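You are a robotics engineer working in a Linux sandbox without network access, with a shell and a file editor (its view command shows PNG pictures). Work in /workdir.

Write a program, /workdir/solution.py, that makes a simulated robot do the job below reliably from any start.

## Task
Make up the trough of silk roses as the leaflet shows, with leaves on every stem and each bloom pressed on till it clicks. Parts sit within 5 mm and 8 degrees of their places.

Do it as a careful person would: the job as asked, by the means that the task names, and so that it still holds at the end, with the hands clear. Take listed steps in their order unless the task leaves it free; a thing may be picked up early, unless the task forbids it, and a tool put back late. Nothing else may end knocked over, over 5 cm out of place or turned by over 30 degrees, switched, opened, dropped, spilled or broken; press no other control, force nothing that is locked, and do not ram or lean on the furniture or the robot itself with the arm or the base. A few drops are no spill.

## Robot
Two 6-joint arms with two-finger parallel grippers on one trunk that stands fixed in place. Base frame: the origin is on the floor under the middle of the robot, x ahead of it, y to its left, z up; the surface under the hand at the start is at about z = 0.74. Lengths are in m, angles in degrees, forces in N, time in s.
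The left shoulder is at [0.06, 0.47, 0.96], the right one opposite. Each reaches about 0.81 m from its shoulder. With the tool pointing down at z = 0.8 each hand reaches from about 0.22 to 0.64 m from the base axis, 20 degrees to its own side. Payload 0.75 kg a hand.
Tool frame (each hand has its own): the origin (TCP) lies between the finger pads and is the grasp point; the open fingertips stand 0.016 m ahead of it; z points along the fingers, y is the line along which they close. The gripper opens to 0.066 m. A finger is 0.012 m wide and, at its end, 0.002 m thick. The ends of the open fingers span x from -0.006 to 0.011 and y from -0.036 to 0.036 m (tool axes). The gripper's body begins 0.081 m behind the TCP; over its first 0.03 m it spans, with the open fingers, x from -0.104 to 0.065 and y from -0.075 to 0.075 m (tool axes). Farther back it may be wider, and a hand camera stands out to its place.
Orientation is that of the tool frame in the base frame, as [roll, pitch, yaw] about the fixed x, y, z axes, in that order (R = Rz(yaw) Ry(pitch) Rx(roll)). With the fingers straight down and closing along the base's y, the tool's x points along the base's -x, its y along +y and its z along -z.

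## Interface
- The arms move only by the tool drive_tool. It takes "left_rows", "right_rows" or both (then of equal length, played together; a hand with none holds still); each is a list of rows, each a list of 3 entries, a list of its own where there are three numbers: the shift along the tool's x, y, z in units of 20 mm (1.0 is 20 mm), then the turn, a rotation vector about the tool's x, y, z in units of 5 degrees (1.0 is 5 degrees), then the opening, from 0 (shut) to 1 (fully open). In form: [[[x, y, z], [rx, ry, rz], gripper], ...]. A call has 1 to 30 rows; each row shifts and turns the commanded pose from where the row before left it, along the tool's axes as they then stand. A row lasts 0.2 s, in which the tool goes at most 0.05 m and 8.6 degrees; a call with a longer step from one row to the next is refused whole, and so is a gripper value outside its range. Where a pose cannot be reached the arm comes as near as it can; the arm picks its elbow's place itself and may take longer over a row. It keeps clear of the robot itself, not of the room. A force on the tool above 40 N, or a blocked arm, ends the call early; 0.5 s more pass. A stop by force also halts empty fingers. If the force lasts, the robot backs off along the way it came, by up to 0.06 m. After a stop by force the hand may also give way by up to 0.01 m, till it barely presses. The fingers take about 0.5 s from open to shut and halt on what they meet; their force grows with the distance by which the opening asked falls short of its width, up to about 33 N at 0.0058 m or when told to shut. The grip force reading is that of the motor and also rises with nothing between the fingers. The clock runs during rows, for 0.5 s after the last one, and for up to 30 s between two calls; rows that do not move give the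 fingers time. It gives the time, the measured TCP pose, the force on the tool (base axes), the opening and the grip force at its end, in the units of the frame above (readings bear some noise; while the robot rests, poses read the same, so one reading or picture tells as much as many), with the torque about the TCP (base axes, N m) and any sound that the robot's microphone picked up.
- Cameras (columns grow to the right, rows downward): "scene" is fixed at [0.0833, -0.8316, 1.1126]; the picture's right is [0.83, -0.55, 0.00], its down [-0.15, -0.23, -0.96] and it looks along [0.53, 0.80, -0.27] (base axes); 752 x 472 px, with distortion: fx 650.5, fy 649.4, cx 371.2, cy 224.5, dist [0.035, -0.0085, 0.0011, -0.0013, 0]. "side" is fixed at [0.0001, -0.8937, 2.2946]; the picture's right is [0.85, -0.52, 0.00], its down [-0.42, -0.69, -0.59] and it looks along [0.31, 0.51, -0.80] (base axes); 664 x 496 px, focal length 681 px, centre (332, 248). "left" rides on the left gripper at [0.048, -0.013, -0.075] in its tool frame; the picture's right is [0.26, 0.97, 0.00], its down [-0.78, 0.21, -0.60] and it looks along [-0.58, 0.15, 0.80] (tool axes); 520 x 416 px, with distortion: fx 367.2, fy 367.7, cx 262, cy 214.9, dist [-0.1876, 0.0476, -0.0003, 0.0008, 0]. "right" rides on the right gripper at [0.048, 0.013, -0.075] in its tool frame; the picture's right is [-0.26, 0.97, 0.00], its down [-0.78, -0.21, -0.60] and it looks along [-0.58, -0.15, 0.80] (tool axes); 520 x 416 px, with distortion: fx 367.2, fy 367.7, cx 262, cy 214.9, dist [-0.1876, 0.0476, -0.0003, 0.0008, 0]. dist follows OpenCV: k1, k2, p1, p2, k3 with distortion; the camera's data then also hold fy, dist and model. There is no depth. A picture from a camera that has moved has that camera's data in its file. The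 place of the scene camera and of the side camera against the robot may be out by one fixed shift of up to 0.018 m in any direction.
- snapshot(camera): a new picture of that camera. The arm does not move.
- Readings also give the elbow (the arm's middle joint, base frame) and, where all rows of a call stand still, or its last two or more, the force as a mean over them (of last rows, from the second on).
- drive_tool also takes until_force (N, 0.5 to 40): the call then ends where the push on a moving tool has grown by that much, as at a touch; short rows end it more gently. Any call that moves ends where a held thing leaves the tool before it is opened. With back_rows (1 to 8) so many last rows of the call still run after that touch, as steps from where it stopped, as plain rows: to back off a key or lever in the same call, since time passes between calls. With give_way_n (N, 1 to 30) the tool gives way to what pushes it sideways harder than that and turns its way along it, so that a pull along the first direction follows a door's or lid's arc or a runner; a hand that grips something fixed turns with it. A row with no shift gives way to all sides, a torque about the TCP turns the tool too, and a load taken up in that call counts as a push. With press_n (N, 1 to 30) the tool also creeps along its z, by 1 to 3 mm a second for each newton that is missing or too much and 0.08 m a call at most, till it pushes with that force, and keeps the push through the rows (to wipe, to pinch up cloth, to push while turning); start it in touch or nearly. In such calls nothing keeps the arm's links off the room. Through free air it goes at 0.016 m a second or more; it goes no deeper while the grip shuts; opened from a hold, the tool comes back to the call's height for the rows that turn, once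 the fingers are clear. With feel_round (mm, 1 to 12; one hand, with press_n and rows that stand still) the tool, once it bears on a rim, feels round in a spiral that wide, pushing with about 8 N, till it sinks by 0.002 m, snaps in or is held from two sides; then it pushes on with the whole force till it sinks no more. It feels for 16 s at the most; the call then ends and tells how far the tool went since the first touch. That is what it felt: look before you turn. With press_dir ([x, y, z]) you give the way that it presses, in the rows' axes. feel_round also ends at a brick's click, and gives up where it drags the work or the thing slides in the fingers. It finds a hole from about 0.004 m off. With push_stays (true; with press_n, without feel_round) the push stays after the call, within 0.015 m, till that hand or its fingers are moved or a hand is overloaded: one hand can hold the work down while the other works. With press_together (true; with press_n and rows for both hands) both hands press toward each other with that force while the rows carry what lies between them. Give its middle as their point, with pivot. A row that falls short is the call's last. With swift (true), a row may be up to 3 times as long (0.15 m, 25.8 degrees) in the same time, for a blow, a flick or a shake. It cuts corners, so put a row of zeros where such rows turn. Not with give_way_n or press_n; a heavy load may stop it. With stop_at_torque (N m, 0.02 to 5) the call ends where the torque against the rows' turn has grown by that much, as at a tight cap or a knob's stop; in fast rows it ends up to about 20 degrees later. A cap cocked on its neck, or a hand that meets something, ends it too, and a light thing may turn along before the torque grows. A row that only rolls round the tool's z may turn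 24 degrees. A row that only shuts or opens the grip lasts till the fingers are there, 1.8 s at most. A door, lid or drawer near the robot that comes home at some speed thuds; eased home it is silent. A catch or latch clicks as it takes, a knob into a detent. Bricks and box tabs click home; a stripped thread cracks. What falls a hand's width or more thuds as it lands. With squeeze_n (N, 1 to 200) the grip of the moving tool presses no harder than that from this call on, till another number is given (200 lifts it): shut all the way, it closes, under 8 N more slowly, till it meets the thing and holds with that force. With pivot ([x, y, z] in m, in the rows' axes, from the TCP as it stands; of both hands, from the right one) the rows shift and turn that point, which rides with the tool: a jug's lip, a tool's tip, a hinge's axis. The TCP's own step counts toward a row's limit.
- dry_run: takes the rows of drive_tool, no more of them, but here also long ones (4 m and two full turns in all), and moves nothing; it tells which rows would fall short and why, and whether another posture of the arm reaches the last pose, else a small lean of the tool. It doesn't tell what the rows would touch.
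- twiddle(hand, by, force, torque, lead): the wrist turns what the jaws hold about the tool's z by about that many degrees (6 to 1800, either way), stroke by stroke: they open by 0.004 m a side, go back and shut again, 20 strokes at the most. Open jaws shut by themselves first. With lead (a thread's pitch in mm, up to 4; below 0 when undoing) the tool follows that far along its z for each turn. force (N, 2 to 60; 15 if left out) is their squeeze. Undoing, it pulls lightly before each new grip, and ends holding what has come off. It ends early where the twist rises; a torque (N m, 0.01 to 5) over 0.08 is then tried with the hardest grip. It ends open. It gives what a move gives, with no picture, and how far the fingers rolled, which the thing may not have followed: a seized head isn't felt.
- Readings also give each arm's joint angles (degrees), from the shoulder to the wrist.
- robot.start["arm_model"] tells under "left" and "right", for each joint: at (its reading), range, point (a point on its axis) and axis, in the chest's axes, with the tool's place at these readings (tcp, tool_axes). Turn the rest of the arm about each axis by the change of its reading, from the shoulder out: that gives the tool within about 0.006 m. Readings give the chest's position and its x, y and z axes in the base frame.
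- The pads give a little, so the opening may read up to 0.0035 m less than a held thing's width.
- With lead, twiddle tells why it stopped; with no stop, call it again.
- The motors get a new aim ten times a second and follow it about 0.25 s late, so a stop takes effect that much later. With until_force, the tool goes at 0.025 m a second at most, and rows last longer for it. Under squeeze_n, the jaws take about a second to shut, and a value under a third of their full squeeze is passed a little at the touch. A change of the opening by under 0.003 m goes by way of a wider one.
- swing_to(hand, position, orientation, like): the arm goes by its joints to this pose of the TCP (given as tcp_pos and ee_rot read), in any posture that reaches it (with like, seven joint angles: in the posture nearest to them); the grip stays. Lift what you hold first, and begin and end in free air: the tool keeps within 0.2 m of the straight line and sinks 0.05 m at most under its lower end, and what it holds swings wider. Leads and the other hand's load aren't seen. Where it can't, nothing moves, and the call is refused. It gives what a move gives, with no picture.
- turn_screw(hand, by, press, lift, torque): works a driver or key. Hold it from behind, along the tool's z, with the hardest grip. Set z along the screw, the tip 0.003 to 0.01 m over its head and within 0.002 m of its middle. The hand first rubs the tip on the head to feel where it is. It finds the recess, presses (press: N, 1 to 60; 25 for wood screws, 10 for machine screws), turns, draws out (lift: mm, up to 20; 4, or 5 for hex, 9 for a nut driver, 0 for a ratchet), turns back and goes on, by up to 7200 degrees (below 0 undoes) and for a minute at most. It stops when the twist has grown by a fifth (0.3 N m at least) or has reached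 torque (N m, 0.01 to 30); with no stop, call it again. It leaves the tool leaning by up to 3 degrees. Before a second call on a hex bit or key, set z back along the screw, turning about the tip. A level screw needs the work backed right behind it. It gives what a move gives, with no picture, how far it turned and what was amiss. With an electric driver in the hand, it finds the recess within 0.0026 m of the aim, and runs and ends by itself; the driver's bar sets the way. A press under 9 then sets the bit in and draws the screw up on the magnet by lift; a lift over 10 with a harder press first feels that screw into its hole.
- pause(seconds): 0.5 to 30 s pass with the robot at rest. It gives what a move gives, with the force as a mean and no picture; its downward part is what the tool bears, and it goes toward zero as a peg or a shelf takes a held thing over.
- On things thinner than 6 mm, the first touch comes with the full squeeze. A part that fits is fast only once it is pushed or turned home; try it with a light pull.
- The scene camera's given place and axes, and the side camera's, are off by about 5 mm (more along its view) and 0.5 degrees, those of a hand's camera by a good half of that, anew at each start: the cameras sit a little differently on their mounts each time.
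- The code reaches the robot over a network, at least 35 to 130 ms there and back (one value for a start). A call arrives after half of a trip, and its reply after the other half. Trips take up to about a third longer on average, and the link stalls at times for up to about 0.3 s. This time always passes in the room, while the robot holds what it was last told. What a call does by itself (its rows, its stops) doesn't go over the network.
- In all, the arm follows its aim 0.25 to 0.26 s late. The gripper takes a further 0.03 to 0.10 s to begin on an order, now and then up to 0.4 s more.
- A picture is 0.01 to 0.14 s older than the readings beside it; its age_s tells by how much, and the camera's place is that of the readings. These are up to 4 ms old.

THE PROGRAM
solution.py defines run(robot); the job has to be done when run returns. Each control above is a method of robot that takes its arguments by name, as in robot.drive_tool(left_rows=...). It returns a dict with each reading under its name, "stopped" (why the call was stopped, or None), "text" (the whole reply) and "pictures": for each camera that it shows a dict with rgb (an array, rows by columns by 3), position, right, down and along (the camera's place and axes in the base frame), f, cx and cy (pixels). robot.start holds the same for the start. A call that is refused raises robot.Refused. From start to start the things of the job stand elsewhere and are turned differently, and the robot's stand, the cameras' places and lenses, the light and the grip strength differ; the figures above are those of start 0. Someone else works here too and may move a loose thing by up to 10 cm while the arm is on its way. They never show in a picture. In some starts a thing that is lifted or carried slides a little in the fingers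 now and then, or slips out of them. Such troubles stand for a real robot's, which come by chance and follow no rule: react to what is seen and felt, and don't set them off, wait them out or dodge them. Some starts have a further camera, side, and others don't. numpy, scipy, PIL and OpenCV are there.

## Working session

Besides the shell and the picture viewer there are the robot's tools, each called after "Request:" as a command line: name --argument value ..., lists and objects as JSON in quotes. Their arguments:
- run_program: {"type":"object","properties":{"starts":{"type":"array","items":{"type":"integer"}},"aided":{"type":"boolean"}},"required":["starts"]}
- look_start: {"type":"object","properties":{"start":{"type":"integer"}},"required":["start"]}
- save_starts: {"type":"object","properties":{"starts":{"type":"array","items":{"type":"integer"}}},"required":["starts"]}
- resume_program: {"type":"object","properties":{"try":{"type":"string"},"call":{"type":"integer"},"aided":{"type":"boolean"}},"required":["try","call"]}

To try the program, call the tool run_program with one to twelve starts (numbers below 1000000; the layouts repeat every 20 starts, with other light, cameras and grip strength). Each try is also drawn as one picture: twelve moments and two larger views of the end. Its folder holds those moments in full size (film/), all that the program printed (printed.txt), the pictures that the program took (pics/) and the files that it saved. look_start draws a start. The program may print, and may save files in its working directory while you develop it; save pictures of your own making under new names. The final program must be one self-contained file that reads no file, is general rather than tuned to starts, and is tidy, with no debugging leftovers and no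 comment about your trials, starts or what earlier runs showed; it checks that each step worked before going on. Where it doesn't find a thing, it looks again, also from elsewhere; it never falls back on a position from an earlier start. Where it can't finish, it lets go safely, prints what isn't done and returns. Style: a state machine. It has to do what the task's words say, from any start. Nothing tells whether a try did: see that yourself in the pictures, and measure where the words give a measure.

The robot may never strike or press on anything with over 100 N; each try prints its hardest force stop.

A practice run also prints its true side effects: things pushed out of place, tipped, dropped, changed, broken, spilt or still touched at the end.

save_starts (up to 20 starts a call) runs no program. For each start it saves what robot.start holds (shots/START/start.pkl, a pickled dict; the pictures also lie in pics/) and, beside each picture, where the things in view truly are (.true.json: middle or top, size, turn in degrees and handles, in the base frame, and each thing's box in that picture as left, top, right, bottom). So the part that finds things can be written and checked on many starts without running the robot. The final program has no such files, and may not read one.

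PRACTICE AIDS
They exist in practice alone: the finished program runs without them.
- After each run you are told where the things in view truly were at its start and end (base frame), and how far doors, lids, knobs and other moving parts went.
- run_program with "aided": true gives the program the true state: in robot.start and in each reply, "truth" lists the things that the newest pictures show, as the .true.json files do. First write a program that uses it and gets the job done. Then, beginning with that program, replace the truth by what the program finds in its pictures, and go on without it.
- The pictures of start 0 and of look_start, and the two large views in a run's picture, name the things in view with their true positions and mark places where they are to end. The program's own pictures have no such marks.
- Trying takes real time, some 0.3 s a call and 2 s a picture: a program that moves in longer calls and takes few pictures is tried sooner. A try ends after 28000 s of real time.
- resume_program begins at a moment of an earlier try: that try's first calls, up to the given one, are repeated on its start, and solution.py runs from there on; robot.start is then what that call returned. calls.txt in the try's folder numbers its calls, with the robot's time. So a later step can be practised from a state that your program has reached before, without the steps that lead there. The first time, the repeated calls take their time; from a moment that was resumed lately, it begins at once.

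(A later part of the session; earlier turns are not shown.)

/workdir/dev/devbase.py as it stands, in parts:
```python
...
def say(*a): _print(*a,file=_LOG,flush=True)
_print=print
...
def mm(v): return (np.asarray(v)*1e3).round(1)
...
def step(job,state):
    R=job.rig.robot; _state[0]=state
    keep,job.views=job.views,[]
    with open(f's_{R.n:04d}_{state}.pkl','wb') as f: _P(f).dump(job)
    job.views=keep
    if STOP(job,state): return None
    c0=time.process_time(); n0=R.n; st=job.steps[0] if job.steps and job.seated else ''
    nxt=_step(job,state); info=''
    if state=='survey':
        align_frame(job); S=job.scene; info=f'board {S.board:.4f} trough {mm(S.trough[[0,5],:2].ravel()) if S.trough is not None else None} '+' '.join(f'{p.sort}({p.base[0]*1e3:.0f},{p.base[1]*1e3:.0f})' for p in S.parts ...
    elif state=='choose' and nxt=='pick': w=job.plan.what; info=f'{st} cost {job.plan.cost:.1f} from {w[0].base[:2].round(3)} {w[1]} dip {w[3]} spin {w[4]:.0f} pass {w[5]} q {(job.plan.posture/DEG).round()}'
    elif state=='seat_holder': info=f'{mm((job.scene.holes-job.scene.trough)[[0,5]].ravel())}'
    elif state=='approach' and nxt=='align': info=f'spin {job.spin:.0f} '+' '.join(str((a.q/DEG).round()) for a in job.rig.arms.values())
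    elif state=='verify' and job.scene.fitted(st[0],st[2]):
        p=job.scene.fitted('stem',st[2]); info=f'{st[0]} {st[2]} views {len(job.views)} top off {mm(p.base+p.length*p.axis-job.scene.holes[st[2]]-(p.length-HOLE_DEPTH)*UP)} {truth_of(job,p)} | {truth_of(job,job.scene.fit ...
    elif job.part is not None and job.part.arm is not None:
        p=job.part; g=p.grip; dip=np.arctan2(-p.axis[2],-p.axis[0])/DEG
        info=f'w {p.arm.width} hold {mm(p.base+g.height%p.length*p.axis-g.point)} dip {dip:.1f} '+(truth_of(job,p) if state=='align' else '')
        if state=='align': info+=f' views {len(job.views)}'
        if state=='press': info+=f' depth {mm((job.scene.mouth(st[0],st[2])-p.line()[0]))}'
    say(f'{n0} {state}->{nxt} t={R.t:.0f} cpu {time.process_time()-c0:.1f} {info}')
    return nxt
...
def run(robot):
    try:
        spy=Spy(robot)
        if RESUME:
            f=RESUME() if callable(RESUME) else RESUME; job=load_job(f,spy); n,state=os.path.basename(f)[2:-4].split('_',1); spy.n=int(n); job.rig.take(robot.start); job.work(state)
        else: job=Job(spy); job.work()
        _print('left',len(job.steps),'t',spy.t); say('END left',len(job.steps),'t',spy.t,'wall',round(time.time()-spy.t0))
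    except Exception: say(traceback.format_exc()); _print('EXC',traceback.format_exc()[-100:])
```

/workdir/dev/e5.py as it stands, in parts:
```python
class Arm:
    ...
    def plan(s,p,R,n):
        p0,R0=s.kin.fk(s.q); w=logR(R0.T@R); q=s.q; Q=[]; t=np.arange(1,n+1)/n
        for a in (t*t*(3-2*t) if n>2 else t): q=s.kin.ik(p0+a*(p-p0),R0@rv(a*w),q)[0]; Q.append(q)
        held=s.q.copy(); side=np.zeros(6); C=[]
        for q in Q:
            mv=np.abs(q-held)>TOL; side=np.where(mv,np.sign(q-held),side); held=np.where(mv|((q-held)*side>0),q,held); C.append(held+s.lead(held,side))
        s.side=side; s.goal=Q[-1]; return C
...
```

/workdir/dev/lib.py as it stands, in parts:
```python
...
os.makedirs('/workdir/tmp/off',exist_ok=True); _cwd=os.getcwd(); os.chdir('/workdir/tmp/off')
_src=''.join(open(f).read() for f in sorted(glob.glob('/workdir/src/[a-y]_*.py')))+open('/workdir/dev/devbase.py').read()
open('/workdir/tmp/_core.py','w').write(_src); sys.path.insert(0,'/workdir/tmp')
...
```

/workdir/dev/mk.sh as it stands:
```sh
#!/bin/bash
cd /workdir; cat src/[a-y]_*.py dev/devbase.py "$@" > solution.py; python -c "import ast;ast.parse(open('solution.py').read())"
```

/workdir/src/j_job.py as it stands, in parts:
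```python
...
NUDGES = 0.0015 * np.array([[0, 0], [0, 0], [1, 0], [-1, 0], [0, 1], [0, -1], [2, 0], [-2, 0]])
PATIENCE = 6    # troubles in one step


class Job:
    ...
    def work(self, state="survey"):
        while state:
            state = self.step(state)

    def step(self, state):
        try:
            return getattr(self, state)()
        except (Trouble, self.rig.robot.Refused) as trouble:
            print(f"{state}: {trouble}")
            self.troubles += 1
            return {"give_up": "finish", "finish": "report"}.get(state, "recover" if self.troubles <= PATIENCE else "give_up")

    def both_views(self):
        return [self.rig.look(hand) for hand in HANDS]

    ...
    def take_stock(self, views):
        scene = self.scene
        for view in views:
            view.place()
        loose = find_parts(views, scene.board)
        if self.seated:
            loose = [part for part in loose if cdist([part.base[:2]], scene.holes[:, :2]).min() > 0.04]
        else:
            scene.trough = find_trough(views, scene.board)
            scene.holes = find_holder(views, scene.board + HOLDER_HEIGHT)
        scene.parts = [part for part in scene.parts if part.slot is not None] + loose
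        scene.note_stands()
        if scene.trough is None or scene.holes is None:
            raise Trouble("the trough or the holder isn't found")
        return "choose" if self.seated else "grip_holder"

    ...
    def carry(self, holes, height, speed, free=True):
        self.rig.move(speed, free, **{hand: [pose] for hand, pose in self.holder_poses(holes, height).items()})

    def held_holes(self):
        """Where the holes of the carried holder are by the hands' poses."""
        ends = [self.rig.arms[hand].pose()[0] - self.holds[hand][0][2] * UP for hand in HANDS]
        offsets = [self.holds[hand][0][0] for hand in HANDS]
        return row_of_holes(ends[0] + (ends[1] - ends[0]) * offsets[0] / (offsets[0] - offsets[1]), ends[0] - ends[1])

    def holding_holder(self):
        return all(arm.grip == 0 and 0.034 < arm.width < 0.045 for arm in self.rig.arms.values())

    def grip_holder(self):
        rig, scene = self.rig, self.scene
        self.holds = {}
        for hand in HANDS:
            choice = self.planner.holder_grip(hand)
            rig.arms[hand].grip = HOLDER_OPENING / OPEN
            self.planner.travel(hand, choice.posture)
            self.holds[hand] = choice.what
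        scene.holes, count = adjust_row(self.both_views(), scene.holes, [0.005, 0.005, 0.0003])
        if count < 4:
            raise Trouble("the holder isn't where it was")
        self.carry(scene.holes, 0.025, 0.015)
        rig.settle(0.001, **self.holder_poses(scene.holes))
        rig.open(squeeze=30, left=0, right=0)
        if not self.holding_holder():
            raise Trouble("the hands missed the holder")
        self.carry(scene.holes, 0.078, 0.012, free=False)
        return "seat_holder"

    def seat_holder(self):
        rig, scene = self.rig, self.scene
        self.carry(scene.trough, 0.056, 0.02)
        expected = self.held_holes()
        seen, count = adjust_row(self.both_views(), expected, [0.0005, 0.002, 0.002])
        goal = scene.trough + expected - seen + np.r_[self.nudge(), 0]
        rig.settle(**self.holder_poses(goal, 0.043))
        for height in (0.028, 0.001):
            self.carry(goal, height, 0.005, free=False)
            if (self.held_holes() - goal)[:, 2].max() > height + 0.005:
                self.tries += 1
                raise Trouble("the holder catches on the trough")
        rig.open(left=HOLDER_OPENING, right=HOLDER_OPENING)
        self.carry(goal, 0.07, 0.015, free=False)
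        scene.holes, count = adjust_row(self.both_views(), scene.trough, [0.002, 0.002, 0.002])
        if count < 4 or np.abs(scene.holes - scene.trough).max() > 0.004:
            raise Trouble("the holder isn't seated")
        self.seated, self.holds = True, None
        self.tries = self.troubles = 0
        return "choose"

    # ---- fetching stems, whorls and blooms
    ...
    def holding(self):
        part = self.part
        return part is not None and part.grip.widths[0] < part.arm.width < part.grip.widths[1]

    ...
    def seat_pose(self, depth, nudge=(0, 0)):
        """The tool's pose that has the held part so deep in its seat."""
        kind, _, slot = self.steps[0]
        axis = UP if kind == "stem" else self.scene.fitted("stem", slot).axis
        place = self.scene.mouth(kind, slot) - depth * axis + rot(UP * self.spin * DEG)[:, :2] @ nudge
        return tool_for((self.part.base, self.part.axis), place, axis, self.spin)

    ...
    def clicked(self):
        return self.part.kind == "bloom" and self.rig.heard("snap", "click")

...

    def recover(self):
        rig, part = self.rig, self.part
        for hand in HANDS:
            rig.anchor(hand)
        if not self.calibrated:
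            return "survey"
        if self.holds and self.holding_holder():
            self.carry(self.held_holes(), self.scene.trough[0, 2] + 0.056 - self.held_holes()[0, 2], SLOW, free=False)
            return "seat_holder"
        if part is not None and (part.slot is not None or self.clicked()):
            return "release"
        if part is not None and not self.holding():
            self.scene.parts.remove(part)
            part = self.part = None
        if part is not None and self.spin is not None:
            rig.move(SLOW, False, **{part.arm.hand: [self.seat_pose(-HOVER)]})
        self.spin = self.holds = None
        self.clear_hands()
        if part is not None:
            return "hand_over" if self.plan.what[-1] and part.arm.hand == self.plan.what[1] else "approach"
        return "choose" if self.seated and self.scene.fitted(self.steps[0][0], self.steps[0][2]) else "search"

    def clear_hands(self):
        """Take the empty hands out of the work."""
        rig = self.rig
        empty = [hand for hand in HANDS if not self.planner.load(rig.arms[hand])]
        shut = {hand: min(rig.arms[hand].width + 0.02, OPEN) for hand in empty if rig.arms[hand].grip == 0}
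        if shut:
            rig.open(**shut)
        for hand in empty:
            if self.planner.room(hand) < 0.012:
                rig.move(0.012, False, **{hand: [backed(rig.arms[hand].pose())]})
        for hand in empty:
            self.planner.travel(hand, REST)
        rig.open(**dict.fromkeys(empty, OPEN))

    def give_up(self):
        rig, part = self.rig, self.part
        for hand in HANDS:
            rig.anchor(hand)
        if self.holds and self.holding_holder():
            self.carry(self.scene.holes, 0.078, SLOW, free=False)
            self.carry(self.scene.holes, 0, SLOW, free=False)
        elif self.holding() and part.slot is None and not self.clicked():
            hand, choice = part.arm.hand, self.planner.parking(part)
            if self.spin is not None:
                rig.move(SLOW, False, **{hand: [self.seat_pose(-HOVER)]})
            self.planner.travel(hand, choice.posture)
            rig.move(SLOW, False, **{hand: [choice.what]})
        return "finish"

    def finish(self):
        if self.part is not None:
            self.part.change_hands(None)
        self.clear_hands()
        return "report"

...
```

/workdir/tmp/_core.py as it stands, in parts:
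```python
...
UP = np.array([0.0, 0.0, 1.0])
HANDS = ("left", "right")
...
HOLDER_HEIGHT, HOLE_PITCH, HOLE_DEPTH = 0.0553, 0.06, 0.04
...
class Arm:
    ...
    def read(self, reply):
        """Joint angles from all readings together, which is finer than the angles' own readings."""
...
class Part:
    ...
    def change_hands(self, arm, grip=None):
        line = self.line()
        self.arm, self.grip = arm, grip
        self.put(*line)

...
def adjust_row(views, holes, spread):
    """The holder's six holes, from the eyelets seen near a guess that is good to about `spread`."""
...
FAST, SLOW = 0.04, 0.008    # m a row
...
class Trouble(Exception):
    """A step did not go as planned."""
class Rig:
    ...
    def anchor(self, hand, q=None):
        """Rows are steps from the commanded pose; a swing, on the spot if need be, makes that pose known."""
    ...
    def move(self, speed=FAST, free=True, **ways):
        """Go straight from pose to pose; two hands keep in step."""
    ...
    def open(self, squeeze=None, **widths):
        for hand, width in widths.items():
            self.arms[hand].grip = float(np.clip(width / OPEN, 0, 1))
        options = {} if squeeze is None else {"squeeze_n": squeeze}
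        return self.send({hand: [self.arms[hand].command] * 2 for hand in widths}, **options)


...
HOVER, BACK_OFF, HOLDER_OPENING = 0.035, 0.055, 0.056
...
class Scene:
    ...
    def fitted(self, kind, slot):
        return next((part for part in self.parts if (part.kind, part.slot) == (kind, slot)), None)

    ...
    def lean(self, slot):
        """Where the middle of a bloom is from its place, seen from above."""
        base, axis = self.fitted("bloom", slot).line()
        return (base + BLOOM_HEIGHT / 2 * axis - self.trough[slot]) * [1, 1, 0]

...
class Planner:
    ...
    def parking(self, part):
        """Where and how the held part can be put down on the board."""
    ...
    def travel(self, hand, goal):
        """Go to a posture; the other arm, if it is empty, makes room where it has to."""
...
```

```bash
cd /workdir; python - <<'E'
def sub(f,a,b,n=1):
    s=open(f).read(); assert s.count(a)==n,(f,a,s.count(a)); open(f,'w').write(s.replace(a,b))
J='src/j_job.py'
sub(J,'''PATIENCE = 6    # troubles in one step
''','''PATIENCE = 6    # troubles in one step
AFTER_TROUBLE = ["recover"] * PATIENCE + ["give_up", "finish", "report"]
''')
sub(J,'''            return {"give_up": "finish", "finish": "report"}.get(state, "recover" if self.troubles <= PATIENCE else "give_up")
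''','''            return AFTER_TROUBLE[self.troubles - 1]
''')
sub(J,'''        if self.seated:
            loose = [part for part in loose if cdist([part.base[:2]], scene.holes[:, :2]).min() > 0.04]
        else:
''','''        if self.seated or (scene.trough is not None and self.holder_seated(views)):
            loose = [part for part in loose if cdist([part.base[:2]], scene.holes[:, :2]).min() > 0.04]
        else:
''')
sub(J,'''    def grip_holder(self):''','''    def holder_seated(self, views):
        holes, count = adjust_row(views, self.scene.trough, [0.002, 0.002, 0.002])
        if count >= 4 and np.abs(holes - self.scene.trough).max() < 0.004:
            self.scene.holes, self.seated = holes, True
            self.tries = self.troubles = 0
        return self.seated

    def grip_holder(self):''')
sub(J,'''        scene.holes, count = adjust_row(self.both_views(), scene.trough, [0.002, 0.002, 0.002])
        if count < 4 or np.abs(scene.holes - scene.trough).max() > 0.004:
            raise Trouble("the holder isn't seated")
        self.seated, self.holds = True, None
        self.tries = self.troubles = 0
        return "choose"
''','''        scene.holes, self.holds = goal, None
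        if not self.holder_seated(self.both_views()):
            raise Trouble("the holder isn't seen in its place")
        return "choose"
''')
s=open(J).read(); a=s.index("    def recover(self):"); b=s.index("    def clear_hands(self):")
s=s[:a]+'''    def recover(self):
        """Draw back from whatever went wrong, and take the step up again from what the hands still hold."""
        rig, part = self.rig, self.part
        for hand in HANDS:
            rig.anchor(hand)
        if not self.calibrated:
            return "survey"
        if self.holds and self.holding_holder():
            self.carry(self.held_holes(), self.scene.trough[0, 2] + 0.056 - self.held_holes()[0, 2], SLOW, free=False)
            return "seat_holder" if self.troubles % 3 and self.troubles <= PATIENCE else "put_back"
        if part is not None and (part.slot is not None or self.clicked()):
            return "release"
        if part is not None and not self.holding():
            self.scene.parts.remove(part)
            part = self.part = None
        if part is not None and self.spin is not None:
            rig.move(SLOW, False, **{part.arm.hand: [self.seat_pose(-HOVER)]})
        self.spin = self.holds = None
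        self.clear_hands()
        if part is None:
            return "search" if self.steps and not self.scene.fitted(self.steps[0][0], self.steps[0][2]) else "choose"
        if self.troubles > PATIENCE or (part.kind == "whorl" and self.troubles % 2 == 0):
            return "put_down"
        return "hand_over" if self.plan.what[-1] and part.arm.hand == self.plan.what[1] else "approach"

    def put_back(self):
        """Set the holder down where it came from."""
        self.carry(self.scene.holes, 0.078, SLOW, free=False)
        self.carry(self.scene.holes, 0, SLOW, free=False)
        self.holds = None
        self.clear_hands()
        return "search"

    def put_down(self):
        """Lay the held part on the board, from where it can be taken with a fresh grip."""
        hand, choice = self.part.arm.hand, self.planner.parking(self.part)
        self.planner.travel(hand, choice.posture)
        self.rig.move(SLOW, False, **{hand: [choice.what]})
        self.part.change_hands(None)
        self.part, self.tries = None, 0
        self.clear_hands()
        return "search"

'''+s[b:]
a=s.index("    def give_up(self):"); b=s.index("    def finish(self):")
s=s[:a]+s[b:]
open(J,'w').write(s)
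sub(J,'''AFTER_TROUBLE = ["recover"] * PATIENCE + ["give_up", "finish", "report"]
''','')
sub(J,'''        while state:
            state = self.step(state)
''','''        while state:
            given_up = self.troubles > PATIENCE and state in ("survey", "search", "choose", "verify")
            state = self.step("finish" if given_up else state)
''')
sub(J,'''            return AFTER_TROUBLE[self.troubles - 1]
''','''            return "recover" if self.troubles <= PATIENCE + 2 else "report" if state == "finish" else "finish"
''')
sub(J,'''        self.clear_hands()
        return "report"
''','''        self.part = None
        self.clear_hands()
        return "report"
''')
E
grep -n "def finish" -A8 src/j_job.py; cat dev/fake.py; cd dev; timeout 500 python fake.py 018.9 56 | tail -12
```

```text
445:    def finish(self):
446-        if self.part is not None:
447-            self.part.change_hands(None)
448-        self.part = None
449-        self.clear_hands()
450-        return "report"
451-
452-    def report(self):
453-        missing = [f"{sort} {kind} in place {slot + 1}" for kind, sort, slot in STEPS if not self.scene.fitted(kind, slot)]
"""Kinematic stand-in: runs the job from a saved state with the pictures bypassed."""
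from lib import *
import _core as C
class Fake:
    class Refused(Exception): pass
    def __init__(s,job):
        import copy
        s.job=job; s.A={h:copy.deepcopy(a) for h,a in job.rig.arms.items()}; s.t=0; s.start={}; s.worst={}
    def reply(s,text=''):
        r=dict(t=round(s.t,1),stopped=None,text=text,truth=[])
        for h,a in s.A.items():
            p,R=a.chain(a.q)[:2]; q=np.zeros(7); q[JOINTS]=a.q/DEG; w=a.grip*.066; J=s.job
            if a.grip==0:
                if J.holds: w=.04
                elif J.steps[0][0]=='bloom': w=.011 if R[2,2]>0 else .048
                else: w=.004 if J.steps[0][0]=='stem' else .012
            r.update({h+'_tcp_pos':p,h+'_ee_rot':Rotation.from_matrix(R).as_euler('xyz',degrees=True),h+'_joint angles':q,h+'_gripper_width':w,h+'_wrist_force':[0,0,0],h+'_grip_force':0})
        return r
    def go(s,a,p,R):
        c,e=a.solve(p,R,a.command,true=False); assert e<.003,('reach',a.hand,p)
        if np.abs(c-a.command).max()>25*DEG: say('joint jump',a.hand,(a.command/DEG).round(),(c/DEG).round())
        a.command=c; a.commanded=p,R
        for _ in range(2): a.q=np.clip(a.q,c-a.lead(a.q,np.ones(6)),c-a.lead(a.q,-np.ones(6)))
    def drive_tool(s,left_rows=None,right_rows=None,**kw):
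        n=len(left_rows or right_rows); assert n<=30
        for k in range(n):
            for h,rows in(('left',left_rows),('right',right_rows)):
                if not rows: continue
                a=s.A[h]; d,w,g=rows[k]; assert np.linalg.norm(d)<=2.5 and np.linalg.norm(w)<=1.72; p,R=a.commanded; s.go(a,p+R@d*.02,R@rot(np.array(w)*5*DEG)); a.grip=g
        s.t+=.2*n+.6; return s.reply()
    def swing_to(s,hand,position,orientation,like=None):
        a=s.A[hand]; a.command=np.array(like)[JOINTS]*DEG; s.go(a,np.array(position),Rotation.from_euler('xyz',orientation,degrees=True).as_matrix()); return s.reply()
    def pause(s,seconds): return s.reply()
def bypass():
    C.Rig.look=lambda rig,h:type('V',(),dict(p=rig.arms[h].camera(rig.arms[h].q)[0])); C.sight_rose=lambda s,hole,v,c:(s.put(hole-HOLE_DEPTH*UP,unit([.02,.01,1]) if c else UP),len(v))[1]; C.sight_part=lambda *a:[1]; C.adjust_row=lambda v,h,s:(h,6); C.Job.spot=lambda *a:True; C.Job.gauge=lambda *a:None; C.Job.sight_stem=lambda *a:[1]
    C.Rig.heard=lambda rig,*w:'snap' in w and rig.robot.r.job.spin is not None and rig.robot.r.job.part.line()[0][2]<rig.robot.r.job.scene.mouth('bloom',rig.robot.r.job.steps[0][2])[2]-.01
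if __name__=='__main__':
    f=sorted(glob.glob(rundir(sys.argv[1])+f'/s_{int(sys.argv[2]):04d}_*'))[0]; job=load_job(f); os.chdir('/workdir/tmp/off'); [os.remove(x) for x in glob.glob('s_*')]
    job.scene.parts=[p for p in job.scene.parts if not(p.kind=='bloom' and p.base[1]>0)]; job.scene.note_stands(); job.steps=STEPS+INSPECTION; job.views=[]; job.calibrated=True
    job.rig.robot=Spy(Fake(job)); bypass()
    try: job.work(os.path.basename(f)[7:-4])
    finally: os.system('grep -v "align->\\|press->\\|release->\\|verify->" /workdir/tmp/off/log.txt | cut -c1-150')
0 grip_holder->seat_holder t=18 cpu 0.6 
6 seat_holder->choose t=31 cpu 0.4 [0. 0. 0. 0. 0. 0.]
12 choose->pick t=31 cpu 0.5 ('stem', 'short', 0) cost 0.9 from [0.551 0.343] left dip 22 spin -15 pass False q [ 17.  23. 139.  -4. -50.   1.]
12 pick->approach t=46 cpu 0.6 w 0.004 hold [ 0.  0. -0.] dip 22.0 
19 approach->align t=52 cpu 0.4 spin -11 [ 41.  28.  99.  61. -30. -50.] [ 43.  50.  46.  17.  52. -29.]Traceback (most recent call last):
  File "/workdir/dev/fake.py", line 41, in <module>
    try: job.work(os.path.basename(f)[7:-4])
         ~~~~~~~~^^^^^^^^^^^^^^^^^^^^^^^^^^^
  File "/workdir/tmp/_core.py", line 1405, in work
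    state = self.step("finish" if given_up else state)
  File "/workdir/tmp/_core.py", line 1901, in step
    nxt=_step(job,state); info=''
  File "/workdir/tmp/_core.py", line 1409, in step
    return getattr(self, state)()
           ~~~~~~~~~~~~~~~~~~~~^^
  File "/workdir/tmp/_core.py", line 1709, in release
    upright = np.r_[(scene.plumb(slot) + self.bias)[:2], part.line()[0][2]]
                                         ^^^^^^^^^
AttributeError: 'Job' object has no attribute 'bias'
```

```bash
cd /workdir/dev; sed -i 's/job.steps=STEPS+INSPECTION; job.views=\[\]; job.calibrated=True/job.steps=list(STEPS); job.views=[]; job.calibrated=True; job.rounds=list(LEANING[:2]); job.leaning=np.inf; job.touched=True; job.bias=np.zeros(3)/; s/unit(\[.02,.01,1\]) if c else UP/unit([.02*np.random.rand()*2,.01,1]) if c else UP/' fake.py
python - <<'E'
f='/workdir/dev/devbase.py'; s=open(f).read()
s=s.replace("top off {mm(p.base+p.length*p.axis-job.scene.holes[st[2]]-(p.length-HOLE_DEPTH)*UP)}","top off {mm(p.base+p.length*p.axis-job.scene.trough[st[2]]-(p.length-HOLE_DEPTH)*UP)} foot {mm(p.base+.02*p.axis-job.scene.trough[st[2]])[:2]} bias {mm(job.bias)[:2]}")
s=s.replace("""        _print('left',len(job.steps),'t',spy.t);""","""        _print('left',len(job.steps),'t',spy.t,*([mm(job.scene.lean(k))[:2] for k in range(6)] if not job.steps else [])); say('LEAN',*([mm(job.scene.lean(k))[:2] for k in range(6)] if not job.steps else []));""")
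open(f,'w').write(s)
E
timeout 560 python fake.py 018.9 56 | tail -22 | cut -c1-130; cd ..; dev/mk.sh dev/x0.py
```

```text
432 straighten->release t=961 cpu 0.2 w 0.011 hold [-0.  0.  0.] dip -12.0 
440 choose->verify t=967 cpu 0.0 
445 straighten->release t=994 cpu 0.3 w 0.011 hold [-0.  0.  0.] dip -12.0 
455 choose->verify t=1000 cpu 0.0 
459 straighten->release t=1026 cpu 0.5 w 0.011 hold [-0.1  0.   0. ] dip -12.0 
470 straighten->release t=1039 cpu 0.2 w 0.011 hold [-0.1  0.   0. ] dip -12.0 
478 straighten->release t=1052 cpu 0.2 w 0.011 hold [-0.  0.  0.] dip -12.0 
486 choose->verify t=1058 cpu 0.0 
490 straighten->release t=1081 cpu 0.5 w 0.011 hold [0. 0. 0.] dip -12.0 
500 straighten->release t=1094 cpu 0.2 w 0.011 hold [-0.  0.  0.] dip -12.0 
508 choose->verify t=1100 cpu 0.0 
512 choose->verify t=1112 cpu 0.0 
514 choose->verify t=1119 cpu 0.0 
516 choose->verify t=1125 cpu 0.0 
518 straighten->release t=1145 cpu 0.4 w 0.011 hold [-0.  0.  0.] dip -12.0 
528 choose->verify t=1151 cpu 0.0 
532 choose->verify t=1160 cpu 0.0 
534 choose->verify t=1164 cpu 0.0 
536 choose->finish t=1168 cpu 0.0 
536 finish->report t=1177 cpu 0.3 
PRINT Done.
539 report->None t=1177 cpu 0.0 
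```

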